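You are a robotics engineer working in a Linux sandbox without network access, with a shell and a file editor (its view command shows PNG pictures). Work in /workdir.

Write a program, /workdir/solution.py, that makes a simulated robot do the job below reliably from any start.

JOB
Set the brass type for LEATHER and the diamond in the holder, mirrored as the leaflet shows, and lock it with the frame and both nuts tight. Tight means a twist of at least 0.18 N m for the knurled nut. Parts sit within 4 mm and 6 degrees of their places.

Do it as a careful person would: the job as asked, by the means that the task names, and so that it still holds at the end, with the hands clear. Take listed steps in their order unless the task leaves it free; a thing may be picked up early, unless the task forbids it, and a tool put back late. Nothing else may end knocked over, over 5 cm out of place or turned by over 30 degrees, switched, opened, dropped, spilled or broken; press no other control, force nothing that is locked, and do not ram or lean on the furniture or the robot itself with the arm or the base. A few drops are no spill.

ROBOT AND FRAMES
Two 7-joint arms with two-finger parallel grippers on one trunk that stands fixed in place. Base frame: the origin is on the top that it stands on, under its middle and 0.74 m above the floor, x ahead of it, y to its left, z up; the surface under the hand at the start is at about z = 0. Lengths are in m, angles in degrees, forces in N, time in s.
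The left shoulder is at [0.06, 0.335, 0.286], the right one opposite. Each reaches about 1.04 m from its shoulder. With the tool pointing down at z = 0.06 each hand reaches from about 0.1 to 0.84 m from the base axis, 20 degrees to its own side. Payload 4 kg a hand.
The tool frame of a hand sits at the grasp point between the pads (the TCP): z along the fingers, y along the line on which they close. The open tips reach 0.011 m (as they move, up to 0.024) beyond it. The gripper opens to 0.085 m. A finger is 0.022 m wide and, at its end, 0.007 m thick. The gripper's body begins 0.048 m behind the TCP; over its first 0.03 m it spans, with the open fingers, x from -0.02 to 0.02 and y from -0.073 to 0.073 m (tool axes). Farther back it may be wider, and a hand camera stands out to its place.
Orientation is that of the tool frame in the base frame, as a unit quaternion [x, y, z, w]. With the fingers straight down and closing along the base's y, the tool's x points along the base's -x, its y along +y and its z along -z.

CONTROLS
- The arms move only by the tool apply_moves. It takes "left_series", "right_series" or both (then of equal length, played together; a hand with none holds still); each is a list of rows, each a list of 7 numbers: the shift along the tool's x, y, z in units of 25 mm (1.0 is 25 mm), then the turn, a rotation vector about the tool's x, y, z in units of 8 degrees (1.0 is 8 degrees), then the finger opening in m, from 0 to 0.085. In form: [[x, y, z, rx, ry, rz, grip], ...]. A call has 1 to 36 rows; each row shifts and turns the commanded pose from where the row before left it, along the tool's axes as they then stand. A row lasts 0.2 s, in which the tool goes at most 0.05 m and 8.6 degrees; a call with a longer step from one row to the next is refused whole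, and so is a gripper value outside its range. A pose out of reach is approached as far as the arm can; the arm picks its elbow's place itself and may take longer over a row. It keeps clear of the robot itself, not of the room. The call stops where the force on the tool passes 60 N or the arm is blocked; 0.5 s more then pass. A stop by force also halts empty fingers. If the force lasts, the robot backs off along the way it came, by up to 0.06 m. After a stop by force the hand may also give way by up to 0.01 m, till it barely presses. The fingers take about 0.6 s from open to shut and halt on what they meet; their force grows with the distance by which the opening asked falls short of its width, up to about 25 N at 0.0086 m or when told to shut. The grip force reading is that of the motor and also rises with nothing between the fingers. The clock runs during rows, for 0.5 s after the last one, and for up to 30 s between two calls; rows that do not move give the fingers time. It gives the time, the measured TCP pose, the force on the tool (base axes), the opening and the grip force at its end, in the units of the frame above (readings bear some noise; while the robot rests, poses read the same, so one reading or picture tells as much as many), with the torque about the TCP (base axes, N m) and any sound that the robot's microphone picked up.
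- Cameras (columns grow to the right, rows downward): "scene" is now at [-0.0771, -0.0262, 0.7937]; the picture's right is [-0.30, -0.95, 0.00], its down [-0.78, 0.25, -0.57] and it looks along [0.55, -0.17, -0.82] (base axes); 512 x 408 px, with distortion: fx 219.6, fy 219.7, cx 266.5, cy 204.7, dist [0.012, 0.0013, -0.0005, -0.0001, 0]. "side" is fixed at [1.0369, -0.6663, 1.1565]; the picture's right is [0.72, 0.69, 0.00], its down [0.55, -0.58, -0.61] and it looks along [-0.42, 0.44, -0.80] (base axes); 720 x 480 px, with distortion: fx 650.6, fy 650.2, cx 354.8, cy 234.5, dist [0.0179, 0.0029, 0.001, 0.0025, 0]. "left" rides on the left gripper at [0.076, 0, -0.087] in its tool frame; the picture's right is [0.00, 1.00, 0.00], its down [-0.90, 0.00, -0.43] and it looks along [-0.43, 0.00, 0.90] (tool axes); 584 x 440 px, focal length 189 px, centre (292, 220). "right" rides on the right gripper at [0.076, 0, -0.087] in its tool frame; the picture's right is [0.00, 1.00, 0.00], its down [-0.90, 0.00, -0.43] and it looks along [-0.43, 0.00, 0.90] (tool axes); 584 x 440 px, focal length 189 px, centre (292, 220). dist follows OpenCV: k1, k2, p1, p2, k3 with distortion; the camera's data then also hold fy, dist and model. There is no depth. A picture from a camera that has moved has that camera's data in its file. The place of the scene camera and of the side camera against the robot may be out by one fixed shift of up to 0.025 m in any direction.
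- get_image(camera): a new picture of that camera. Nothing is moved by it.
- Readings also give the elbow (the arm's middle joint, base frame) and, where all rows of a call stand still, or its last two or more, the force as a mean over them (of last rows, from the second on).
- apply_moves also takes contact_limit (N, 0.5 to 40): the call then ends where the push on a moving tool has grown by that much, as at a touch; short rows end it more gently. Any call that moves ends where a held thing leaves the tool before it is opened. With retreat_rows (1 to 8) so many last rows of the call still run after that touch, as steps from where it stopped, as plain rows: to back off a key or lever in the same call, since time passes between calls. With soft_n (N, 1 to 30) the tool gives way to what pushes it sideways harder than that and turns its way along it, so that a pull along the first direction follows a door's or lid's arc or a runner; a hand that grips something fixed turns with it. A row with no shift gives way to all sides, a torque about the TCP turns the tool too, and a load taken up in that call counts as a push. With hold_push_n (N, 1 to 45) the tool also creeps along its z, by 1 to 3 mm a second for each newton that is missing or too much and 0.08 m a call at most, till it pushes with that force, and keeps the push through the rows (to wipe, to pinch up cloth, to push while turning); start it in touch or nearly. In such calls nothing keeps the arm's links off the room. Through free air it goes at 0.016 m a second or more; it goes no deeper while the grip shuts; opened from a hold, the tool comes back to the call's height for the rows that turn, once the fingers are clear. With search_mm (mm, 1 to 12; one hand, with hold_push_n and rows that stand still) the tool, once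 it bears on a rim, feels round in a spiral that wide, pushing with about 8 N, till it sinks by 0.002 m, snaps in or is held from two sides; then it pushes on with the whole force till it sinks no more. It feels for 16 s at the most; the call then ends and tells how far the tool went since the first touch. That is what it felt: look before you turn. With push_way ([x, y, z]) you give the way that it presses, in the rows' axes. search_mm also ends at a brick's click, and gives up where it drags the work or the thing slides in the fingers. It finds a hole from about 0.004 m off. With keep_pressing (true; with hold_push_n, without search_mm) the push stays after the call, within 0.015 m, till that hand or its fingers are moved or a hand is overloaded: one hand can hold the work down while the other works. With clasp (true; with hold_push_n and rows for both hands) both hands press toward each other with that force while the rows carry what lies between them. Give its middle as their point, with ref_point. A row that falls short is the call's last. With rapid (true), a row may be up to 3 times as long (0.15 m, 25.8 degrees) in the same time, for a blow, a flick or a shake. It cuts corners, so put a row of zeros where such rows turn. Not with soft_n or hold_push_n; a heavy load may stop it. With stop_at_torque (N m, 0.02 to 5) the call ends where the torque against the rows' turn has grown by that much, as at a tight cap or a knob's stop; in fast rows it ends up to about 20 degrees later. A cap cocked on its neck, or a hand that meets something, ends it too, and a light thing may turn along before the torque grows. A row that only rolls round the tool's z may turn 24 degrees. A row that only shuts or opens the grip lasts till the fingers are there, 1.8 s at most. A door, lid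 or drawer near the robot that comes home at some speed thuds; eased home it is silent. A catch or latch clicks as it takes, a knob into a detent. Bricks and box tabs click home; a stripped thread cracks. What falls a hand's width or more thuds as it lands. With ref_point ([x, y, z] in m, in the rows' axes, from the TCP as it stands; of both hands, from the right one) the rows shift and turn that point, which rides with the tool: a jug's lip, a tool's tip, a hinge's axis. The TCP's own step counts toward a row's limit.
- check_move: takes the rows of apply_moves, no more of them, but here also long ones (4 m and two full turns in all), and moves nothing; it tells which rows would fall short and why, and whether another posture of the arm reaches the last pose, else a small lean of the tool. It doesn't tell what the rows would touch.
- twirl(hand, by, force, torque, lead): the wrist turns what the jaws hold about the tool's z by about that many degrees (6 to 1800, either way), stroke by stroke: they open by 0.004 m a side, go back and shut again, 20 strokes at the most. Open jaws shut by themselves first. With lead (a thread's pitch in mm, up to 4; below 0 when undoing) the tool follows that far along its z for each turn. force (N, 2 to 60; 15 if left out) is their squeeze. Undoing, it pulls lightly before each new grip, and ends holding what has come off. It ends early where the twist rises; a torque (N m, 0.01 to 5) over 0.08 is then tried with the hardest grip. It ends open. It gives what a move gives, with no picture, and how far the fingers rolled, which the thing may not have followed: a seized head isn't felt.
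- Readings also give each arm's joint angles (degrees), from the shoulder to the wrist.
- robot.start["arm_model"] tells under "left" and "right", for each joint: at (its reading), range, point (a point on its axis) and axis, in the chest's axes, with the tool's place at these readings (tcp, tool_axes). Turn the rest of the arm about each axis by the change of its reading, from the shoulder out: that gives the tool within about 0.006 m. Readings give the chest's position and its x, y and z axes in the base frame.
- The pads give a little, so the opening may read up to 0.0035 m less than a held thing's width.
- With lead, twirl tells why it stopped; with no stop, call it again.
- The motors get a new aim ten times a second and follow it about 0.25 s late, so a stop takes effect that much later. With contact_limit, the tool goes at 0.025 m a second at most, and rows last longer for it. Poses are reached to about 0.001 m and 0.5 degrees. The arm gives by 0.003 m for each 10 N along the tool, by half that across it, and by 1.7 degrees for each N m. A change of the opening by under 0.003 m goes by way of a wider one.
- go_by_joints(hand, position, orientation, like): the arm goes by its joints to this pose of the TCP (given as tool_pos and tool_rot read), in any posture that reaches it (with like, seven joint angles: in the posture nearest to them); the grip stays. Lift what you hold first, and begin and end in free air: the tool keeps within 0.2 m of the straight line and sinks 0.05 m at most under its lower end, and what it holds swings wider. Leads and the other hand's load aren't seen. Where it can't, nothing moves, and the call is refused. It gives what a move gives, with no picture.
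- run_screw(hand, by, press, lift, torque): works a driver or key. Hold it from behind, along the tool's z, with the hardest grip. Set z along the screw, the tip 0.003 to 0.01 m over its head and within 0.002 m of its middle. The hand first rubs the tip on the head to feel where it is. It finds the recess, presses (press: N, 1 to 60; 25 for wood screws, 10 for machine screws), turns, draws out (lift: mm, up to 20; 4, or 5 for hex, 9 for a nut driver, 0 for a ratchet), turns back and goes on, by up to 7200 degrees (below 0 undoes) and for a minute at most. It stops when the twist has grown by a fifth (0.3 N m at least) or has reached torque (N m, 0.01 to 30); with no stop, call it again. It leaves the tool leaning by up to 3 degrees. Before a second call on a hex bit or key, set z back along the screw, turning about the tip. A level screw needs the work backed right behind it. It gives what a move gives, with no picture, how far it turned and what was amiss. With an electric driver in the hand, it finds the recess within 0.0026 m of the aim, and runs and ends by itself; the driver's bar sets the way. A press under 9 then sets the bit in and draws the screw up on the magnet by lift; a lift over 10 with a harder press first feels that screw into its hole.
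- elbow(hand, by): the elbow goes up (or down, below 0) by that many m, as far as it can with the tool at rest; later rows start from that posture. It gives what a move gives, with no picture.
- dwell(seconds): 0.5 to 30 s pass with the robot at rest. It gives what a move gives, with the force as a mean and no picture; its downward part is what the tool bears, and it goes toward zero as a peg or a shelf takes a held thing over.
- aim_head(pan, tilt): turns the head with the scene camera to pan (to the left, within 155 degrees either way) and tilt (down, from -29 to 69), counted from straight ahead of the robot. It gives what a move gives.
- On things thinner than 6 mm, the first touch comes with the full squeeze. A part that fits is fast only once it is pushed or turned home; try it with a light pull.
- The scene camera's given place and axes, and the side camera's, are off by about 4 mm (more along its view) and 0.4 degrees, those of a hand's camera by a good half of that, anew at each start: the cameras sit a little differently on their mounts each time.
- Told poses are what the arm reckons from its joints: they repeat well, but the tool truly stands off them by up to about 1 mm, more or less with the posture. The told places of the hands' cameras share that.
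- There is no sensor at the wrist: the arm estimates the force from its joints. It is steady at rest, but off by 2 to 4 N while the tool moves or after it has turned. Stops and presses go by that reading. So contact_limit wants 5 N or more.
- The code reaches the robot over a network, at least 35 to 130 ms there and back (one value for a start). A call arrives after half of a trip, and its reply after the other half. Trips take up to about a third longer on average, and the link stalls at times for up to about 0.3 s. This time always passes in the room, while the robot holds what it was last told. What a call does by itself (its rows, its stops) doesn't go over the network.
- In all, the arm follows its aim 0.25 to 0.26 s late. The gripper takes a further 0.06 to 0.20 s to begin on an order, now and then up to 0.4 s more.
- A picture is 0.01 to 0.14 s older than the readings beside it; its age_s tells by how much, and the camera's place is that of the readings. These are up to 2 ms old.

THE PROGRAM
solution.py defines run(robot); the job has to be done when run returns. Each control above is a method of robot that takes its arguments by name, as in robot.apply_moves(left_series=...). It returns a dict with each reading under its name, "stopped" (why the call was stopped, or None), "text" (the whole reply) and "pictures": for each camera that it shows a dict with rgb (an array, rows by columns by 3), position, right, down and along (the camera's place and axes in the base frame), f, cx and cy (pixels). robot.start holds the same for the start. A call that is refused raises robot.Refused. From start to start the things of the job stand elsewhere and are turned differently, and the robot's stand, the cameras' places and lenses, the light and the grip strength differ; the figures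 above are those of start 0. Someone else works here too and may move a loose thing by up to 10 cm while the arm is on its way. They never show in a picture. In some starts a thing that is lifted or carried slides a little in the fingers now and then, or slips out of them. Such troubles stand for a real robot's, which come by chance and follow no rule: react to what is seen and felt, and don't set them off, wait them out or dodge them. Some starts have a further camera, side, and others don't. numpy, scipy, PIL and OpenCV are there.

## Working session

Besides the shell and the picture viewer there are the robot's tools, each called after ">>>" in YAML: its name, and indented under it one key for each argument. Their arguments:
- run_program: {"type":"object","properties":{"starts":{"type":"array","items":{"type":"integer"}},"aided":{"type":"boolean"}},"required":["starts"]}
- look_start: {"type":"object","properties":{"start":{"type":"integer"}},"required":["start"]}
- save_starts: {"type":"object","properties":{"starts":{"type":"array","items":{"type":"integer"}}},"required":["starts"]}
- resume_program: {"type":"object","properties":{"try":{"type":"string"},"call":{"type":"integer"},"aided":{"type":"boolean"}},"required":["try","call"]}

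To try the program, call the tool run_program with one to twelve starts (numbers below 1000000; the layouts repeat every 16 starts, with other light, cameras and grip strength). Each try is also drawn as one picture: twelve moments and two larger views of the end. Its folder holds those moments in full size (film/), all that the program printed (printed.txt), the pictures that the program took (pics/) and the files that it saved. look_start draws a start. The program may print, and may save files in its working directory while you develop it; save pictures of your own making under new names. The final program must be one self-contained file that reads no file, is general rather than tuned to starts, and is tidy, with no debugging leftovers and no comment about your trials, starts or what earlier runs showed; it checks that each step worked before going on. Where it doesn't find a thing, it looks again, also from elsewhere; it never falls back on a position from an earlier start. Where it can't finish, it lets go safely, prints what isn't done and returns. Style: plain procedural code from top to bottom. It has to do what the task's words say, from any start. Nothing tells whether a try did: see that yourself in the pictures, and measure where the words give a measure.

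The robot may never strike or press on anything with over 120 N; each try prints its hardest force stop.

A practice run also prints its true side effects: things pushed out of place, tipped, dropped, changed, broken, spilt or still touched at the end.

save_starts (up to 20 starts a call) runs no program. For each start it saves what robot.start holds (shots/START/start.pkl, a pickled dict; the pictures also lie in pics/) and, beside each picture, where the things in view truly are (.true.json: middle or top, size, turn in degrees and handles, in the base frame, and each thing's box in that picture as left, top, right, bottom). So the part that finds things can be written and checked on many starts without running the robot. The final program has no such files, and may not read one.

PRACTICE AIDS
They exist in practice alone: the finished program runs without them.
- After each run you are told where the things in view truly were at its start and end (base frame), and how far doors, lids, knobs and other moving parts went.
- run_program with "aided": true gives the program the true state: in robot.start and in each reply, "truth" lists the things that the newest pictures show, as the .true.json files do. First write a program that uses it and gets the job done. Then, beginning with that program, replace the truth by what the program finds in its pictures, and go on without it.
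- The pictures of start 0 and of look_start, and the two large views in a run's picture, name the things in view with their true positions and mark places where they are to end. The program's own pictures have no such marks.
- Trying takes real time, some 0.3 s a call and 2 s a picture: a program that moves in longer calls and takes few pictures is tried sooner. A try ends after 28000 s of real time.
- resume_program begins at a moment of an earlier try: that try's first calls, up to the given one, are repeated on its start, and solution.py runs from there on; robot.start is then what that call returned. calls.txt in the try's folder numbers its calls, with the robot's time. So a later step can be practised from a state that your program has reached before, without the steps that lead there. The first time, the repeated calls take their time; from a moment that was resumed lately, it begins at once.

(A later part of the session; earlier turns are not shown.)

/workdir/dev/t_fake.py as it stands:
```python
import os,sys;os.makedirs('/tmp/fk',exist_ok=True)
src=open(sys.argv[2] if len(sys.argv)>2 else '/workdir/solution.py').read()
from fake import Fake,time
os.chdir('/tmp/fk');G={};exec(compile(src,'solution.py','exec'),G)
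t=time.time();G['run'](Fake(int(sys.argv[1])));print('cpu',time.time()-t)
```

```bash
cd /workdir && cat src/50_* src/55_* src/60_*
```

```text
# ---------------------------------------------------------------- fitting the holder and the frame by their edges

def edge_pixels(view, pose, edges):
    """Where a model's edge points fall, the direction across each edge, and which of them are plain to see."""
    points, facing, drop = place(pose, edges[:, :3]), edges[:, 3:6] @ pose[1].T, edges[:, 6:]
    pixels = project(view, points)
    along = unit(project(view, points + 1e-4 * np.cross(pose[1][:, 2], facing)) - pixels)
    across = along[:, ::-1] * [1, -1]
    wall = np.abs(((project(view, points - drop * pose[1][:, 2]) - pixels) * across).sum(1))
    wall_shows = ((view["pose"][0] - points) * facing).sum(1) > 0
    clear = sample(view["free"].astype(np.float32), pixels[None] + np.multiply.outer([-4, 0, 4], across)).min(0) > 0.99
    return pixels, across, clear & (~wall_shows | (wall > 3))


def search_edges(view, pose, edges, reach):
    """The level pose, within reach mm of a guess, at which the model's edges meet the most contrast."""
    grey = cv2.GaussianBlur(np.log(view["rgb"].mean(2) + 30), (0, 0), 1.0)
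    slope = np.dstack(np.gradient(grey)[::-1]) * view["free"][..., None]
    ticks = np.arange(-reach, reach + 0.1, 0.7) / 1000
    shifts = corners(ticks, ticks, [0]) @ pose[1].T
    best = (-1, pose)
    for yaw in np.arange(-reach, reach + 0.1, 1.2) / 3:
        turned = changed(pose, [5], yaw)
        across = edge_pixels(view, turned, edges)[1]
        contrast = sample(slope, project(view, place(turned, edges[:, :3]) + shifts[:, None]), (0, 0))
        score = np.sqrt(np.minimum(np.abs((contrast * across).sum(2)), 0.12)).sum(1)
        best = max(best, (score.max(), shifted(turned, shifts[score.argmax()])), key=lambda pair: pair[0])
    return best[1]


def measure_edges(view, pose, edges, reach):
    """The model's edge points that show within reach pixels: (points, where they show, direction across)."""
    pixels, across, clear = edge_pixels(view, pose, edges)
    steps = np.arange(-reach - 0.75, reach + 0.76, 0.25)
    line = pixels[:, None] + steps[:, None] * across[:, None]
    smooth = cv2.GaussianBlur(view["rgb"], (0, 0), 0.6)
    profile = sum(sample(smooth, line + side * across[:, None, ::-1] * [1, -1]) for side in (-1.5, -0.5, 0.5, 1.5)) / 4
    contrast = np.linalg.norm(profile[:, 4:] - profile[:, :-4], axis=2)
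    peak = contrast.argmax(1)
    weights = np.maximum(contrast - 0.6 * contrast.max(1, keepdims=True), 0)
    weights *= np.abs(np.arange(contrast.shape[1]) - peak[:, None]) <= 4
    offset = weights @ steps[2:-2] / (weights.sum(1) + 1e-9)
    found = clear & (contrast.max(1) > 8) & (peak > 0) & (peak < contrast.shape[1] - 1)
    return edges[found, :3], (pixels + offset[:, None] * across)[found], across[found], clear.sum()


def edge_errors(view, pose, measured):
    return ((project(view, place(pose, measured[0])) - measured[1]) * measured[2]).sum(1)


def fit_edges(views, pose, edges, freedoms, reaches=(3, 2, 1.5)):
    """The pose that lays a model's edges on those in the views, and the share of them that agree."""
    for reach in reaches:
        measured = [measure_edges(view, pose, edges, reach) for view in views]

        def errors(values):
            moved = changed(pose, freedoms, values)
            return np.concatenate([edge_errors(view, moved, each) for view, each in zip(views, measured)] + [0.03 * values])

        fit = least_squares(errors, np.zeros(len(freedoms)), loss="cauchy", f_scale=reach / 5)
        pose = changed(pose, freedoms, fit.x)
    return pose, (np.abs(fit.fun[:-len(freedoms)]) < 0.6).sum() / max(sum(each[3] for each in measured), 30)


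def fit_camera(views, holder):
    """The holder's pose and the error of the hand camera's mount, from several views of the holder."""
    guesses = [search_edges(view, holder, HOLDER_EDGES, 12) for view in views]
    guesses = [fit_edges([view], guess, HOLDER_EDGES, (0, 1, 2, 5))[0] for view, guess in zip(views, guesses)]
    for reach in (2, 2, 1.5):
        measured = [measure_edges(view, guess, HOLDER_EDGES, reach) for view, guess in zip(views, guesses)]

        def errors(values):
            moved = changed(holder, ON_THE_LEVEL, values[:3])
            cameras = [dict(view, pose=changed(view["told"], ANY_WAY, values[3:])) for view in views]
            return np.concatenate([edge_errors(camera, moved, each) for camera, each in zip(cameras, measured)]
                                  + [values[3:] * np.repeat([0.1, 1.0], 3)])

        fit = least_squares(errors, np.zeros(9), loss="soft_l1", f_scale=0.3)
        for view in views:
            view["pose"] = changed(view["told"], ANY_WAY, fit.x[3:])
        guesses = [changed(holder, ON_THE_LEVEL, fit.x[:3])] * len(views)
    return guesses[0], fit.x[3:], (np.abs(fit.fun) < 0.7).sum() / max(sum(each[3] for each in measured), 100)


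# ---------------------------------------------------------------- fitting brass parts by their looks

COMPASS = turn(Z, np.arange(0, 360, 22.5))[:, :2, 0]


def cut_out(view, point, radius=0.03):
    """The square of a view around a point, or None where the view shows too little of it."""
    centre = project(view, point)
    size = np.abs(project(view, point + radius * np.vstack([np.eye(3), -np.eye(3)])) - centre).max()
    low = np.maximum(centre - size, 0).astype(int)
    high = np.minimum(centre + size + 1, view["rgb"].shape[1::-1]).astype(int)
    if size > 120 or (high - low).min() < size * 1.3:
        return None
    window = np.s_[low[1]:high[1], low[0]:high[0]]
    patch = {name: view[name] for name in ("pose", "f", "bend")}
    patch.update({name: materials(view)[name][window] for name in ("brass", "wood")})
    grey = cv2.GaussianBlur(view["rgb"][window][..., :2].mean(2), (0, 0), 0.5)
    return dict(patch, centre=view["centre"] - low, grey=grey * np.exp(-view["table"][2]),
                free=view["free"][window].astype(np.float32))


def render(patch, kind, pose):
    """How much of each pixel a part covers, how much its dark face, and how much its letter."""
    rows, columns = patch["grey"].shape
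    canvas = np.zeros((3 * rows, 3 * columns, 3), np.uint8)
    height = local(pose, patch["pose"][0])[2]
    shapes = [(points, paint) for points, paint, side in SHAPES[kind] if side == 0 or side * height > 0.012]
    pixels = project(patch, place(pose, np.vstack([points for points, _ in shapes])))
    pixels, done = np.round((3 * pixels + 1) * 16).astype(np.int32), 0
    for points, paint in shapes:
        cv2.fillConvexPoly(canvas, cv2.convexHull(pixels[done:done + len(points)]), paint, shift=4)
        done += len(points)
    drawn = cv2.resize(canvas, (columns, rows), interpolation=cv2.INTER_AREA).astype(np.float32) / 255
    return cv2.split(cv2.GaussianBlur(drawn, (5, 5), 0.85))


def misfit(patch, kind, pose, outline):
    """Pixel by pixel, how the patch differs from a part's outline (weighted) and face; and the part's area."""
    cover, face, letter = render(patch, kind, pose)
    errors = outline * (patch["brass"] - cover) * (1 - face) ** 2
    inner = face ** 3 * patch["free"]
    if inner.sum() > 5:
        share = letter / np.maximum(face, 0.01)
        dark, light = ((patch["grey"] * inner * part).sum() / ((inner * part).sum() + 1e-3)
                       for part in ((1 - share) ** 4, share ** 4))
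        dark = min(dark, 0.45)
        errors = errors + inner * (np.clip((patch["grey"] - dark) / max(light - dark, 0.25), -0.2, 1.2) - share)
    return (errors * patch["free"]).ravel(), ((cover if outline else face) * patch["free"]).sum()


def fit_looks(patches, kind, pose, axes, rounds=4, outline=1.0):
    """Improve a part's pose along and about some axes, rows of (shift, turn); gives it with the misfit left."""
    def moved(values):
        shift, spin = np.split(values @ axes, 2)
        return pose[0] + shift / 1000, Rotation.from_rotvec(3 * spin, degrees=True).as_matrix() @ pose[1]

    def errors(values):
        return np.concatenate([misfit(patch, kind, moved(values), outline)[0] for patch in patches])

    values, now = np.zeros(len(axes)), errors(np.zeros(len(axes)))
    for _ in range(rounds):
        slope = np.array([errors(values + step) - errors(values - step) for step in 0.35 * np.eye(len(axes))]) / 0.7
        step = np.clip(-np.linalg.solve(slope @ slope.T + 0.02 * np.eye(len(axes)), slope @ now), -1.5, 1.5)
        trials = [(errors(values + size * step), size) for size in (0.6, 1.2, 2.4)]
        better, size = min(trials, key=lambda trial: trial[0] @ trial[0])
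        if better @ better >= now @ now:
            break
        values, now = values + size * step, better
    return moved(values)


def badness(patches, kind, pose, outline=1.0):
    """The squared misfit of a part as a share of its area: near 0 where it explains the patches."""
    pairs = [misfit(patch, kind, pose, outline) for patch in patches]
    return np.mean([(errors @ errors + 3) / (area + 3) for errors, area in pairs])


def face_template(letter, yaw):
    """A type's letter and the mask of its face, as they lie on a level grid."""
    above = {"pose": (Z + 0.0115 * Z, turn(X, 180)), "f": 1 / FACE_STEP, "bend": 0, "centre": np.array([18, 18]),
             "grey": np.zeros((37, 37))}
    _, face, stroke = (layer[::-1] for layer in render(above, letter, flat_pose(0, 0, 0, yaw)))
    return stroke / np.maximum(face, 0.01), (face > 0.6).astype(np.float32)


FACE_STEP = 0.0008
FACES = {(letter, yaw): face_template(letter, yaw) for letter in TYPE_WIDTHS for yaw in range(0, 360, 10)}


def face_guesses(patches, point, floors):
    """Upright types (misfit, kind, pose, floor) whose faces are most like what shows near a point."""
    guesses = []
    for floor in floors:
        cells = level_grid(point, 0.028, FACE_STEP) + (floor + 0.0235) * Z
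        top = sum(sample(np.log(patch["grey"] + 0.25), project(patch, cells)) for patch in patches)
        for (letter, yaw), (stroke, face) in FACES.items():
            score = np.nan_to_num(cv2.matchTemplate(top - top.mean(), stroke, cv2.TM_CCOEFF_NORMED, mask=face), posinf=0)
            row, column = np.unravel_index(score.argmax(), score.shape)
            guesses.append((1 - score.max(), letter, flat_pose(*cells[row + 18, column + 18, :2], floor + 0.012, yaw), floor))
    return sorted(guesses, key=lambda guess: guess[0])


def blob_of(patch, point):
    """The pixels of the brass thing nearest to a point; None if there is none."""
    brass = (patch["brass"] * patch["free"] > 0.45).astype(np.uint8)
    count, labels, stats, centres = cv2.connectedComponentsWithStats(cv2.dilate(brass, np.ones((3, 3), np.uint8)))
    large = [label for label in range(1, count) if stats[label, cv2.CC_STAT_AREA] > brass.size / 40]
    if not large:
        return None
    label = min(large, key=lambda label: np.linalg.norm(centres[label] - project(patch, point)))
    return np.argwhere((labels == label) & (brass > 0))[:, ::-1]


def resting_guesses(patch, blob, floors):
    """Resting poses (misfit, kind, pose, floor) whose outlines are most like that of a blob."""
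    extent = (blob @ COMPASS.T).max(0) + 0.4
    guesses = []
    for kind, floor in itertools.product(("nut", "D", "L", "T", "A", "N"), floors):
        for rest in NUT_RESTS if kind == "nut" else TYPE_RESTS:
            axes = turn(Z, [0] if kind == "nut" and abs(rest[2, 2]) > 0.9 else np.arange(0, 360, 12)) @ rest
            outlines = OUTLINES[kind] @ np.swapaxes(axes, 1, 2)
            middle = on_plane(patch, blob.mean(0), floor - outlines[0, :, 2].min())
            slope = COMPASS @ (project(patch, middle + 0.001 * np.array([X, Y])) - project(patch, middle)).T * 1000
            errors = extent - (project(patch, middle + outlines) @ COMPASS.T).max(1)
            shifts = errors @ np.linalg.pinv(slope).T
            left = np.std(errors - shifts @ slope.T, axis=1) + 0.5 * np.abs(errors.mean(1))
            guesses += [(left[i], kind, (middle + np.append(shifts[i], 0), axes[i]), floor) for i in np.argsort(left)[:8]]
    return sorted(guesses, key=lambda guess: guess[0])


SLIDING = np.eye(6)[[0, 1, 5]]


def refined(patches, guesses, count, outline):
    """So many unlike guesses, each fitted to the patches: (doubt, kind, pose, floor)."""
    readings = []
    for _, kind, pose, floor in guesses:
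        if not any(kind == other[1] and floor == other[3] and angle_between(pose[1], other[2][1]) < 20 for other in readings):
            pose = fit_looks(patches, kind, pose, SLIDING, 3, outline)
            ring = pose[0] * [1, 1, 0] + disc(0.024, floor)
            wood = np.mean([sample(patch["wood"], project(patch, ring[None]), 0.5) for patch in patches])
            wrong_floor = ramp(abs(wood - (floor == BOARD_TOP)), 0.4, 0.8)
            readings.append((badness(patches, kind, pose) + 0.1 * wrong_floor, kind, pose, floor))
        if len(readings) == count:
            break
    return readings


def recognise(views, point, floors):
    """The likeliest readings (doubt, kind, pose, floor) of the brass thing near a point, the best first.

    A view in which the brass glares, and so shows much less of its colour than in the others, is left out.
    """
    patches = [patch for patch in (cut_out(view, point) for view in views) if patch]
    patches.sort(key=lambda patch: -patch["brass"].mean())
    if len(patches) > 2 and patches[2]["brass"].mean() < 0.5 * patches[0]["brass"].mean():
        patches.pop()
    blobs = [(patch, blob) for patch in patches[:2] if (blob := blob_of(patch, point)) is not None]
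    if len(patches) < 2 or not blobs:
        return []
    readings = refined(patches, face_guesses(patches, point, floors), 5, 0.0)
    if min(reading[0] for reading in readings) > 0.13:
        guesses = [guess for patch, blob in blobs for guess in resting_guesses(patch, blob, floors)[:100]]
        readings += refined(patches, sorted(guesses, key=lambda guess: badness(patches[:2], *guess[1:3])), 8, 1.0)
    return sorted(readings, key=lambda reading: reading[0])


# ---------------------------------------------------------------- the room

def room_obstacles(holder, leaflet):
    """The table, the wall behind the leaflet, the leaflet on its stand and the holder."""
    shoulder = max(local(holder, point)[1] for point in SHOULDERS.values())
    wall = max(local(holder, place(leaflet, (0, 0.19, 0)))[1], shoulder + 0.085)
    return [block(holder, (-3, -3, -1), (3, 3, 0)), block(holder, (-3, wall, 0), (3, 3, 3)),
            block((leaflet[0], leaflet[1] @ turn(X, -27)), (-0.215, -0.004, -0.01), (0.215, 0.03, 0.302)),
            block(leaflet, (-0.215, 0.13, 0), (0.215, 0.2, 0.265)),
            block(holder, (-0.158, -0.013, 0), (0.158, 0.013, 0.008)),
            block(holder, (-0.135, -0.04, 0), (0.135, 0.04, 0.01)),
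            block(holder, (-0.125, -0.024, 0), (0.125, 0.024, 0.031))] + [
        rod(place(holder, (x, 0, 0.03)), place(holder, (x, 0, 0.047)), 0.003) for x in STUDS]


def find_holder_and_leaflet(views):
    """The poses of the holder, its y toward the leaflet, and of the leaflet's lower edge; None if they do not show."""
    score, x, y, yaw = match_pattern(views, HOLDER_PATTERN, (0.45, 0), 0.5, 0.006, range(0, 180, 6))
    if score < 0.6:
        return None
    _, x, y, yaw = match_pattern(views, HOLDER_PATTERN, (x, y), 0.02, 0.002, yaw + np.arange(-6, 7))
    yaws = [yaw + side + skew for side in (0, 180) for skew in range(-20, 21, 4)]
    score, *leaflet = match_pattern(views, LEAFLET_PATTERN, (x, y), 0.45, 0.006, yaws)
    if score < 0.6:
        return None
    leaflet = flat_pose(*leaflet[:2], 0, leaflet[2])
    return flat_pose(x, y, 0, yaw + 180 * (local(flat_pose(x, y, 0, yaw), leaflet[0])[1] < 0)), leaflet
```

```bash
cd /workdir && cat src/65_* src/70_* src/90_*
```

```text
# ---------------------------------------------------------------- looking for things

FRAME_HEIGHTS = (0.0235, 0.0115, 0.0025)
WORK_AREA = np.array([0.62, 0.35])
# Ways to look at a place: the tool's lean and the slant of the line of sight.
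LOOKING_LEANS = ((0, 0), (20, 10), (35, 22), (45, 30), (55, 38))


def look(job, hand, opening=None):
    """A view from a hand's camera, with the fingers left out."""
    view = make_view(job.robot.get_image(camera=hand)["pictures"][hand], job.camera_error[hand])
    view["tool"] = compose(view["told"], inverse(CAMERA_MOUNT))
    fingers = [place(view["tool"], hull) for hull in hand_hulls(opening or job.reading[hand + "_width"])]
    view["free"] = ~hull_mask(view, fingers, 2 if job.camera_error[hand].any() else 7)
    view["table"] = table_colour(view, job.table.get(hand, table_colour(view)))
    job.table.setdefault(hand, view["table"])
    return view


def camera_at(point, axes):
    """The pose of a tool with given axes whose camera is at a point."""
    return point - axes @ CAMERA_MOUNT[0], axes


def calibrate(job, hand):
    """Learn from the holder how a hand's camera sits on its mount, and where that arm finds the holder."""
    views = []
    for height in (0.272, 0.31):
        for yaw, along in ((90, 0.06), (90, -0.06), (0, 0.05), (-90, 0)):
            tools = [(abs(skew) / 20, job.holder[1] @ tool_down(yaw + skew)) for skew in (0, -20, 20, -40, 40)]
            middle = place(job.holder, (along, 0, height))
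            if go_to_best(job, hand, [(cost, [camera_at(middle + 0.015 * axes[:, 0], axes)]) for cost, axes in tools]):
                views.append(look(job, hand))
        if len(views) >= 3:
            holder, error, share = fit_camera(views, job.holder)
            if share > 0.6:
                job.holder_for[hand], job.camera_error[hand] = holder, error
                return True
    return False


def look_down(job, point, height, spread=0.0):
    """Views of a point from above, by whichever hand gets there: one, or three from places so far around."""
    choices = []
    for yaw, (lean, slant) in itertools.product(range(0, 360, 30), LOOKING_LEANS):
        sight = turn(Z, yaw) @ turn(Y, -slant) @ Z
        middle = camera_at(point + (height + 0.02 * bool(lean)) * sight / sight[2], tool_down(yaw, lean))
        around = turn(Z, yaw + (180 if lean else 0) + np.array([-110, 0, 110])) @ (spread * X)
        for size in (1.0, 0.6) if spread else (0.0,):
            poses = [shifted(middle, size * shift) for shift in around]
            choices.append((lean / 20 - 6 * size, poses if spread else poses[:1]))
    for hand in job.hands:
        poses = go_to_best(job, hand, choices)
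        if poses:
            return [look(job, hand)] + [look(job, hand) for pose in poses[1:] if glide(job, hand, pose)]
    return []


def note_spots(job, view):
    """Add to the job's spots the places where a view shows brass that no known thing explains."""
    known = [place(part.pose, OUTLINES[part.kind]) for part in job.parts if not part.held]
    known.append(place(job.leaflet, corners((-0.23, 0.23), (-0.01, 0.01), (0.01, 0.31)) @ turn(X, -27).T))
    brass = (materials(view)["brass"] > 0.5) & view["free"] & ~hull_mask(view, known, 4)
    joined = cv2.morphologyEx(brass.astype(np.uint8), cv2.MORPH_CLOSE, np.ones((7, 7), np.uint8))
    _, _, stats, centres = cv2.connectedComponentsWithStats(joined)
    for area, centre in zip(stats[1:, cv2.CC_STAT_AREA], centres[1:]):
        point = on_plane(view, centre, 0.016)
        size = area * (local(view["pose"], point)[2] / view["f"]) ** 2
        steep = unit(view["pose"][0] - point)[2] > 0.6
        fresh = all(np.linalg.norm(point - other) > 0.03 for other in job.spots + job.dismissed)
        if 5e-5 < size < 2e-3 and steep and fresh and (np.abs(local(job.holder, point)[:2]) < WORK_AREA).all():
            job.spots.append(point)


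def survey(job):
    """Look over the whole table from above, each time from other places, and note what may be a part."""
    draw = np.random.default_rng(job.surveys)
    scatter = 0.05 * min(job.surveys, 1)
    job.surveys, job.overview, job.dismissed = job.surveys + 1, [], []
    for x, y in ((-0.42, 0.12), (-0.42, -0.14), (-0.14, -0.14), (0.14, -0.14), (0.4, -0.14), (0.4, 0.12), (0.14, 0.1),
                 (-0.14, 0.1)):
        point = place(job.holder, (x, y, 0)) + draw.uniform(-scatter, scatter, 3) * [1, 1, 0]
        job.overview += look_down(job, point, 0.3)
    for view in job.overview:
        note_spots(job, view)


def new_part(kind, pose, floor, doubt):
    return SimpleNamespace(kind=kind, pose=pose, floor=floor, doubt=doubt, held=False, set=False, misses=0)


def identify(job, point):
    """Look closely at a spot and add the brass part that is there, if any, to the job's parts."""
    views = look_down(job, point, 0.155, spread=0.08)
    floors = [0.0, BOARD_TOP]
    if (np.abs(local(job.holder, point)[:2]) < [0.14, 0.04]).all():
        floors = [0.0, 0.010, 0.024, 0.031]
    readings = recognise(views, point, floors)
    if readings and readings[0][0] < 0.3:
        doubt, kind, pose, floor = readings[0]
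        if all(np.linalg.norm(part.pose[0] - pose[0]) > 0.012 for part in job.parts):
            job.parts.append(new_part(kind, pose, floor, doubt))
        return
    job.dismissed.append(point)


def identify_all(job):
    """Identify all noted spots, the nearest first."""
    while job.spots:
        here = tool_pose(job, job.hands[0])[0]
        job.spots.sort(key=lambda point: -np.linalg.norm(point - here))
        identify(job, job.spots.pop())


def find_frame(job, views):
    """Add the locking frame to the job's parts if it shows in the views and bears a closer look."""
    score, x, y, yaw = match_pattern(views, FRAME_PATTERN, job.holder[0], 0.55, 0.006, range(0, 180, 5))
    close = look_down(job, np.array([x, y, 0]), 0.22, spread=0.04) if score > 0.4 else []
    if not close:
        return
    _, x, y, yaw = match_pattern(close, FRAME_PATTERN, (x, y), 0.04, 0.002, yaw + np.arange(-8, 9))
    fits = [fit_edges(close, search_edges(close[0], flat_pose(x, y, height, yaw), FRAME_EDGES, 10), FRAME_EDGES, ON_THE_LEVEL)
            for height in FRAME_HEIGHTS]
    pose, share = max(fits, key=lambda fit: fit[1])
    if share > 0.6:
        job.parts.append(new_part("frame", pose, min(pose[0][2] - 0.0025, BOARD_TOP), 1 - share))
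        if pose[0][2] > 0.02:
            job.room += [block(pose, (x - 0.008, -0.04, -0.02), (x + 0.008, 0.04, -0.0025)) for x in (-0.065, 0.065)]


# ---------------------------------------------------------------- choosing how to take a part and where to put it

HOVER, PAD_HALF, FINGER_PLAY = 0.055, 0.011, 0.018
GRIP_MIDDLES = {"nut": 0.0055 * Z, "frame": 0 * Z}


def is_upright(part):
    return (abs(part.pose[1][2, 2]) if part.kind == "frame" else part.pose[1][2, 2]) > 0.95


def make_grasp(part, axes, ends, turned=None):
    """The grasp of a part by a tool with given axes: the pads go as deep as its floors and neighbours let them.

    Ends are further (direction, distance) pairs in the part's frame; turned is how it will stand when put down.
    """
    inner, outline = part.pose[1].T @ axes, OUTLINES[part.kind]
    width = np.ptp(outline @ inner[:, 1])
    ends = list(ends)
    if part.kind in TYPE_WIDTHS and abs(inner[1, 1]) > 0.9:
        width = BODY_DEPTH
        ends.append((-Z, 0.0035))
    for stance in [part.pose[1]] + ([] if turned is None else [turned]):
        spare = 0.002 if part.kind != "frame" else -0.002 if part.pose[0][2] > part.floor + 0.01 else 0.0007
        ends.append((-stance[2], (outline @ -stance[2]).max() - spare))
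    tips = GRIP_MIDDLES.get(part.kind, 0.003 * Z) + 0.009 * inner[:, 2]
    for direction, distance in ends:
        tips = tips - direction * max(tips @ direction + PAD_HALF * abs(inner[:, 0] @ direction) - distance, 0)
    tool = tips - tip_reach(width) * inner[:, 2], inner
    return SimpleNamespace(hold=inverse(tool), width=width, opening=np.ptp(outline @ inner[:, 1]) + FINGER_PLAY, turned=turned)


def closing_yaws(part):
    """The tool's yaws at which the pads lie against a part's faces."""
    axes = part.pose[1]
    if abs(axes[2, 2]) < 0.7:
        return np.degrees(np.arctan2(axes[1, 2], axes[0, 2])) + np.array([0, 180])
    return yaw_of(axes) + np.arange(0, 360, {"nut": 20, "frame": 180}.get(part.kind, 90))


def setting_grasps(part):
    """Grasps, each with its cost, with which an upright part can go straight to its seat."""
    if not is_upright(part):
        return []
    if part.kind == "nut":
        return [(0, make_grasp(part, tool_down(yaw), [(-Z, 0)])) for yaw in closing_yaws(part)]
    if part.kind == "frame":
        return [(abs(lean) / 40 + (side / 5) ** 2, make_grasp(part, turn(Z, yaw) @ turn(X, side) @ tool_down(0, lean), []))
                for yaw in closing_yaws(part) for lean in (0, -15, 15, 25, 35, 42, 50) for side in (0, 4, -4, 8, -8)]
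    ends = [(-Z, 0.001), (X, TYPE_WIDTHS[part.kind] / 2 - 0.001)]
    return [(0, make_grasp(part, tool_down(yaw), ends)) for yaw in closing_yaws(part)[::2]]


def turning_grasps(part):
    """Grasps with which a part that is not upright is turned toward upright, about the line between the pads."""
    if is_upright(part) or part.kind == "frame":
        return []
    grasps = []
    for yaw, share, low in itertools.product(closing_yaws(part), (1.0, 0.9), (-40, -33, -26)):
        face = turn(Z, -yaw) @ part.pose[1][:, 2]
        tilt = np.degrees(np.arctan2(face[0], face[2]))
        for step in share * np.array([-90, 90] if abs(tilt) > 150 else [np.clip(tilt, -92, 92)]):
            lean, later = (low, low + step) if step > 0 else (low - step, low)
            turned = tool_down(yaw, later) @ tool_down(yaw, lean).T @ part.pose[1]
            grasps.append((20 * (1 - share), make_grasp(part, tool_down(yaw, lean), [], turned)))
    return grasps


def moving_grasps(part):
    """Grasps with which a part is only moved to a handier place."""
    return [(abs(lean) / 30 + abs(side) / 5, make_grasp(part, turn(Z, yaw) @ turn(X, side) @ tool_down(0, lean), []))
            for yaw in closing_yaws(part) for lean in (0, 15, -15, -25, -35, 30, 40, 50, 60) for side in (0, 10, -10)]


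def tool_for(pose, hold):
    return compose(pose, inverse(hold))


def reach_for(job, hand, tool, opening, obstacles, rise=HOVER):
    """The (cost, joint angles) from which the open hand goes straight down to a pose, or None."""
    way = tool[0] + np.outer([0, 0.2, 0.5, 1], rise * Z), tool[1]
    gap = hand_gaps(way, hand_balls(opening), obstacles[1:]).min()
    if gap < 0.001 or place(tool, hand_balls(opening)[:, :3])[:, 2].min() < 0 or hand_gaps(tool, hand_balls(opening)[-5:], obstacles) < 0.004:
        return None
    found = best_posture(job, hand, [shifted(tool, rise * Z), tool], obstacles)
    return found and (found[0] + 1.5 * ramp(gap, 0.008, 0.001), found[1])


def takeable(job, part, grasps):
    """Those of the grasps that some hand can make: (cost, hand, grasp, joint angles above it), the best first."""
    found = []
    for hand in job.hands:
        obstacles = obstacles_for(job, hand, part)
        for cost, grasp in grasps:
            reach = reach_for(job, hand, tool_for(part.pose, grasp.hold), grasp.opening, obstacles)
            if reach:
                found.append((cost + reach[0] + 3 * (hand != job.hands[0]), hand, grasp, reach[1]))
    return sorted(found, key=lambda choice: choice[0])


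def approach(job, hand, grasp, goals, obstacles):
    """The best (pose, joint angles above it) of some (cost, pose) to which a held part can be brought, or None."""
    found = []
    for cost, pose in goals:
        tool = tool_for(pose, grasp.hold)
        posture = best_posture(job, hand, [shifted(tool, HOVER * Z), tool], obstacles)
        found += [(cost + posture[0] + abs(posture[1][6]) / 100, pose, posture[1])] if posture else []
    return min(found, key=lambda each: each[0])[1:] if found else None


def seat_goals(job, hand, kind, seat):
    """The poses in which a part may go into its seat; some parts are the same either way round."""
    yaws = {"nut": range(0, 360, 30), "frame": (0, 180), "H": (0, 180), "D": (0, 180)}.get(kind, (0,))
    return [(0, compose(job.holder_for[hand], changed(seat, [5], yaw))) for yaw in yaws]


def resting_goals(job, part, grasp, obstacles):
    """Poses on the bare table near the holder in which a held part can be put down for a new grasp."""
    stance = part.pose[1] if grasp.turned is None else grasp.turned
    outline, goals = OUTLINES[part.kind], []
    body = np.c_[np.linspace(outline.min(0), outline.max(0), 7) * X, np.full(7, 0.045)]
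    balls = hand_balls(grasp.opening)
    for x, y in itertools.product((0, -0.06, 0.06, -0.12, 0.12, -0.2), (-0.11, -0.16, -0.21, 0.1)):
        middle = place(job.holder, (x, y, -(outline @ stance[2]).min()))
        for yaw in range(0, 360, 30):
            pose = middle, turn(Z, yaw) @ stance
            if hand_gaps(pose, body, obstacles[1:]) > 0 and hand_gaps(tool_for(pose, grasp.hold), balls, obstacles[1:]) > 0.01:
                ground = (place(pose, body[:, :3])[:, None] + disc(0.03, 0)) * [1, 1, 0]
                if top_view(job.overview, "wood", 0.0, ground)[0].mean() < 0.05:
                    goals.append((2 * np.hypot(x, y), pose))
        if len(goals) > 50:
            break
    return goals


def plan(job, part, seat):
    """How to take a part and where to bring it: to its seat, or else upright, or else just to a handier place."""
    for grasps_for in (setting_grasps, turning_grasps, moving_grasps):
        grasps, to_seat = grasps_for(part), grasps_for is setting_grasps
        choices = takeable(job, part, grasps)
        skip = part.misses % max(len(choices), 1)
        for _, hand, grasp, joints in (choices[skip:] + choices[:skip])[:12]:
            obstacles = obstacles_for(job, hand, part)
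            goals = seat_goals(job, hand, part.kind, seat) if to_seat else resting_goals(job, part, grasp, obstacles)
            end = approach(job, hand, grasp, goals, obstacles)
            if end:
                return SimpleNamespace(hand=hand, grasp=grasp, start=joints, goal=end[0], end=end[1], to_seat=to_seat)
    return None


# ---------------------------------------------------------------- the job

def start_job(robot):
    job = SimpleNamespace(robot=robot, reading=robot.start, parts=[], spots=[], dismissed=[], overview=[], surveys=0,
                          table={}, holder_for={}, parking=None, load=dict.fromkeys(HANDS, NO_LOAD),
                          grip=dict.fromkeys(HANDS, WIDE_OPEN), camera_error=dict.fromkeys(HANDS, np.zeros(6)))
    job.aim = {hand: tool_pose(job, hand) for hand in HANDS}
    return job


def find_room(job):
    """Find the holder and the leaflet, turning the head if the first pictures do not show them; True if found."""
    pictures = [(name, job.robot.start["pictures"][name]) for name in ("scene", "left", "right")]
    views = []
    for pan in (0, 35, -35, 70, -70, None):
        for name, picture in pictures:
            views.append(make_view(picture))
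            if name in HANDS:
                fingers = [place(job.aim[name], hull) for hull in hand_hulls(WIDE_OPEN)]
                views[-1]["free"] = ~hull_mask(views[-1], fingers, 7)
            views[-1]["table"] = table_colour(views[-1], table_colour(views[-1]))
        found = find_holder_and_leaflet(views)
        if found:
            job.holder, job.leaflet = found
            job.room = room_obstacles(*found)
            job.parking = {hand: parking_posture(hand, job.room) for hand in HANDS}
            job.hands = sorted(HANDS, key=lambda hand: local(job.holder, SHOULDERS[hand])[1])
            return True
        if pan is not None:
            job.reading = job.robot.aim_head(pan=pan, tilt=55)
            pictures = [("scene", job.robot.get_image(camera="scene")["pictures"]["scene"])]
    return False


def prepare(job):
    """Find the fixed things and make the hands' cameras ready; True if at least one hand can work."""
    if not find_room(job):
        return False
    for hand in job.hands[::-1]:
        if calibrate(job, hand):
            job.holder = job.holder_for[hand]
            job.room = room_obstacles(job.holder, job.leaflet)
    job.hands = [hand for hand in job.hands if hand in job.holder_for]
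    return bool(job.hands)
```

```bash
cd /workdir && cat dev/hook.py dev/e11.py dev/env.py sub.py ft.sh py; ls dev
```

```text
import pickle as _pickle, time as _time, builtins as _b, traceback as _tb
np.set_printoptions(precision=3,suppress=True,linewidth=200)
_LOG=open('log.txt','w');_S=SimpleNamespace(job=None,n=0,truth={},depth=0)
def _f(x):
    if isinstance(x,(float,np.floating)): return f'{x:.3g}' if abs(x)<100 else f'{x:.0f}'
    if isinstance(x,np.ndarray): return '['+' '.join(_f(float(v)) for v in x.ravel())+']'
    if isinstance(x,(list,tuple)): return '('+' '.join(_f(v) for v in x)+')'
    return str(x)
def log(*a):
    _LOG.write(f"{_S.job.reading['time_s'] if _S.job else 0:.0f} "+' '.join(_f(x) for x in a)+'\n');_LOG.flush()
def print(*a):
    log('PRINT',*a)
    if 'done' in str(a[0]).lower(): _b.print(*a)
def rel(a,b):
    d=compose(inverse(a),b);return np.r_[d[0]*1000,Rotation.from_matrix(d[1]).as_rotvec(degrees=True)].round(1)
def kind_of(n):
    return n.split()[1].upper() if n.startswith('letter') else {'diamond type':'D','knurled nut':'nut','locking frame':'frame'}.get(n,n)
def mm(p): return (np.asarray(p)*1000).round(1)
def near_truth(p):
    c=[t for t in _S.truth if kind_of(t['name']) in OUTLINES and 'centre' in t]
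    if not c: return ''
    t=min(c,key=lambda t:np.linalg.norm(t['centre']-p));return (kind_of(t['name']),'off',mm(t['centre']-p),t['yaw'],t.get('tilt'))
class _Robot:
    def __init__(s,r): s.r=r;s.start=r.start;s.Refused=r.Refused
    def __getattr__(s,name):
        def call(**k):
            try: r=getattr(s.r,name)(**k)
            except s.Refused as e: log('REFUSED',name,str(e)[:150]);raise
            _S.n+=1
            if name=='get_image': _S.truth=r.get('truth',[]);_S.pic=r['pictures']
            elif r.get('stopped') and 'contact_limit' not in k and name!='twirl' and 'search_mm' not in k: log('STOPPED',name,r['stopped'][:90])
            if name=='twirl': log('twirl',k['by'],k.get('torque'),r.get('fingers rolled'),str(r['stopped'])[:40])
            if 'sound' in r or 'heard' in r.get('text',''): log('SOUND',[l for l in r['text'].split('\n') if 'sound' in l or 'heard' in l])
            return r
        return call
def _wrap(name,after):
    f=globals()[name]
    def g(*a,**k):
        t=_time.process_time();r=f(*a,**k);after(r,_time.process_time()-t,*a,**k);return r
    globals()[name]=g
_sj=start_job
def start_job(robot):
    _S.job=_sj(_Robot(robot));return _S.job
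def _saw(v,dt,job,hand,opening=None):
    v['n']=_S.n;p=dict(_S.pic[hand]);p['rgb']=cv2.imencode('.png',p['rgb'],[cv2.IMWRITE_PNG_COMPRESSION,1])[1]
    _pickle.dump(dict(pic=p,hand=hand,err=job.camera_error[hand],width=opening or job.reading[hand+'_width'],table=v['table'],truth=_S.truth),open(f'w{_S.n:04d}.pkl','wb'))
_wrap('look',_saw)
_wrap('fit_camera',lambda r,dt,views,h:log('fit_camera',len(views),rel(h,r[0]),r[1],r[2],'cpu',dt))
_wrap('survey',lambda r,dt,job:log('survey',[v['n'] for v in job.overview],[mm(s[:2]).round() for s in job.spots]))
_wrap('recognise',lambda r,dt,views,p,*a:log('recognise',[v['n'] for v in views],mm(p),[(x[1],round(float(x[0]),3),x[3],round(yaw_of(x[2][1])),round(x[2][1][2,2],1)) for x in r[:3]],near_truth(r[0][2][0] if r else p),'cpu',dt))
_wrap('find_frame',lambda r,dt,job,v:log('find_frame',_S.n,[(mm(p.pose[0]),yaw_of(p.pose[1]),p.doubt,near_truth(p.pose[0])) for p in job.parts if p.kind=='frame'],'cpu',dt))
_wrap('travel',lambda r,dt,job,hand,goal:r or log('TRAVEL FAILED',hand,joints_of(job,hand),goal))
_wrap('look_down',lambda r,dt,job,p,*a,**k:r or log('NO VIEW',mm(p)))
def run(robot):
    job=start_job(robot);prepare(job);log('holder',mm(job.holder[0]),yaw_of(job.holder[1]),job.hands)
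    survey(job);find_frame(job,job.overview);identify_all(job);log('end',sorted(p.kind for p in job.parts),'cpu',_time.process_time())
import sys,glob,pickle,os,time
sys.path.insert(0,'/workdir');sys.path.insert(0,'/workdir/dev')
from PIL import Image
for _f in sorted(glob.glob('/workdir/src/*.py')): exec(compile(open(_f).read(),_f,'exec'))
np.set_printoptions(precision=3,suppress=True,linewidth=170)
def pic(f):
    r=pickle.load(open(f,'rb'));return list(r['pictures'].values())[0]
def start_views(s):
    st=pickle.load(open(f'/workdir/shots/{s}/start.pkl','rb'));V={}
    for k,p in st['pictures'].items():
        v=make_view(p)
        if k in HANDS:
            tool=np.array(st[k+'_tool_pos']),Rotation.from_quat(st[k+'_tool_rot']).as_matrix()
            v['free']=~hull_mask(v,[place(tool,c) for c in hand_hulls(0.085)],7)
        v['table']=table_colour(v,table_colour(v));V[k]=v
    return st,V
def save(im,f='/tmp/m0.png'): Image.fromarray(np.clip(im,0,255).astype(np.uint8)).save(f)
def grid(ims,n):
    ims=list(ims)+[np.zeros_like(ims[0])]*(-len(ims)%n)
    return np.vstack([np.hstack(ims[i:i+n]) for i in range(0,len(ims),n)])
ERR0=np.array([2.21,.71,-1.65,-0.025,.225,.04])
def ortho(v,pose,w,h,res):
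    u=(np.arange(w)-(w-1)/2)*res;t=-(np.arange(h)-(h-1)/2)*res
    P=place(pose,np.stack(np.meshgrid(u,t,[0.]),-1)[:,:,0]);uv=project(v,P).astype(np.float32)
    return cv2.remap(v['rgb'],uv[...,0],uv[...,1],cv2.INTER_CUBIC)

def hview(f,err=np.zeros(6),w=0.085):
    r=pickle.load(open(f,'rb'));k,p=list(r['pictures'].items())[0];v=make_view(p,err)
    if 'reading' in r: w=r['reading'][k+'_width'];v['reading']=r['reading']
    v['tool']=compose(v['told'],inverse(CAMERA_MOUNT))
    v['free']=~hull_mask(v,[place(v['tool'],c) for c in hand_hulls(w)],6 if not np.any(err) else 2)
    v['table']=table_colour(v,table_colour(v));return v
def dots(v,pix,k=2,im=None,col=(255,0,0)):
    if im is None: im=cv2.resize(v['rgb'],None,fx=k,fy=k,interpolation=cv2.INTER_CUBIC)
    for u,w in (np.asarray(pix).reshape(-1,2)+.5)*k:
        if 0<=u<im.shape[1] and 0<=w<im.shape[0]: im[int(w),int(u)]=col
    return im
def rview(f,width=None):
    r=pickle.load(open(f,'rb'));k,p=list(r['pictures'].items())[0];v=make_view(p,r['err']);v['reading']=r['reading'];v['truth']=r.get('truth');v['hand']=k
    v['tool']=compose(v['told'],inverse(CAMERA_MOUNT))
    v['free']=~hull_mask(v,[place(v['tool'],c) for c in hand_hulls(width or r['reading'][k+'_width'])],2)
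    v['table']=table_colour(v,table_colour(v));return v
def crop(v,x0=252,x1=332,y0=215,y1=305,k=3): return cv2.resize(v['rgb'][y0:y1,x0:x1][::-1,::-1],None,fx=k,fy=k,interpolation=cv2.INTER_CUBIC)
def wview(run,n):
    r=pickle.load(open(glob.glob(f'/workdir/runs/{run}*/w{n:04d}.pkl')[0],'rb'));p=dict(r['pic']);p['rgb']=cv2.imdecode(p['rgb'],1)
    v=make_view(p,r['err']);v['tool']=compose(v['told'],inverse(CAMERA_MOUNT));v['truth']=r['truth'];v['hand']=r['hand'];v['n']=n;v['width']=r['width']
    v['free']=~hull_mask(v,[place(v['tool'],c) for c in hand_hulls(r['width'])],2 if r['err'].any() else 7);v['table']=r['table'];return v
def zoom(v,p,r=0.03,n=160,img=None):
    c=project(v,np.array(p));s=np.abs(project(v,np.array(p)+r*np.eye(3))-c).max()
    M=np.array([[2*s/n,0,c[0]-s],[0,2*s/n,c[1]-s]]);return cv2.warpAffine(v['rgb'] if img is None else img,M,(n,n),flags=cv2.INTER_CUBIC|cv2.WARP_INVERSE_MAP)[::-1,::-1]
import re
def cases(runs):
    out=[]
    for f in sorted(sum([glob.glob(f'/workdir/runs/{r}*/log.txt') for r in runs],[])):
        run=f.split('/')[-2]
        for l in open(f):
            m=re.match(r'\d+ recognise \((\d+) (\d+)\) \[(\S+) (\S+) (\S+)\]',l)
            if m:
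                V=[wview(run,int(m[1])),wview(run,int(m[2]))];p=np.array([float(m[i]) for i in (3,4,5)])/1000
                T=[t for v in V for t in v['truth'] if 'centre' in t and kind_of(t['name']) in SHAPES and np.linalg.norm(t['centre'][:2]-p[:2])<0.025]
                out.append((run,V,p,T[0] if T else None))
    return out
def kind_of(n):
    return n.split()[1].upper() if n.startswith('letter') else {'diamond type':'D','knurled nut':'nut','locking frame':'frame'}.get(n,n)
def sub(f,a,b,n=1):
    f=f if '/' in f else [x for x in __import__('glob').glob('/workdir/src/*.py') if f in x][0]
    s=open(f).read();assert a in s,(f,a);open(f,'w').write(s.replace(a,b,n))
def cut(f,a,b,new):
    "replace from a up to (not including) b"
    f=f if '/' in f else [x for x in __import__('glob').glob('/workdir/src/*.py') if f in x][0]
    s=open(f).read();i=s.index(a);j=s.index(b,i+1) if b else len(s);open(f,'w').write(s[:i]+new+s[j:])
#!/bin/bash
# fake test: ft.sh devfile starts...
cd /workdir; cat src/*.py dev/hook.py dev/$1.py > /tmp/s_$1.py; f=/tmp/s_$1.py; shift; cd dev; echo "$@" | tr ' ' '\n' | OMP_NUM_THREADS=1 xargs -P2 -I{} sh -c 'echo {} $(python3 t_fake.py {} '$f' 2>&1 | tail -4 | cut -c1-200)'
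#!/bin/bash
# run stdin (or a file) with dev/env.py loaded
cd /workdir/dev; (echo "from env import *"; cat "$@") > _t.py; OMP_NUM_THREADS=1 python3 _t.py
_t.py
col.py
e1.py
e10.py
e11.py
e12.py
e13.py
e14.py
e2.py
e3.py
e4.py
e5.py
e6.py
e7.py
e8.py
e9.py
env.py
fake.py
holders.pkl
hook.py
kin0.py
lg.sh
lib0.py
log0.py
meas_holder.py
mm.py
mont.py
r0.py
r1.py
t1.py
t2.py
t3.py
t4.py
t5.py
t_fake.py
t_room.py
vis0.py
x0.py
```

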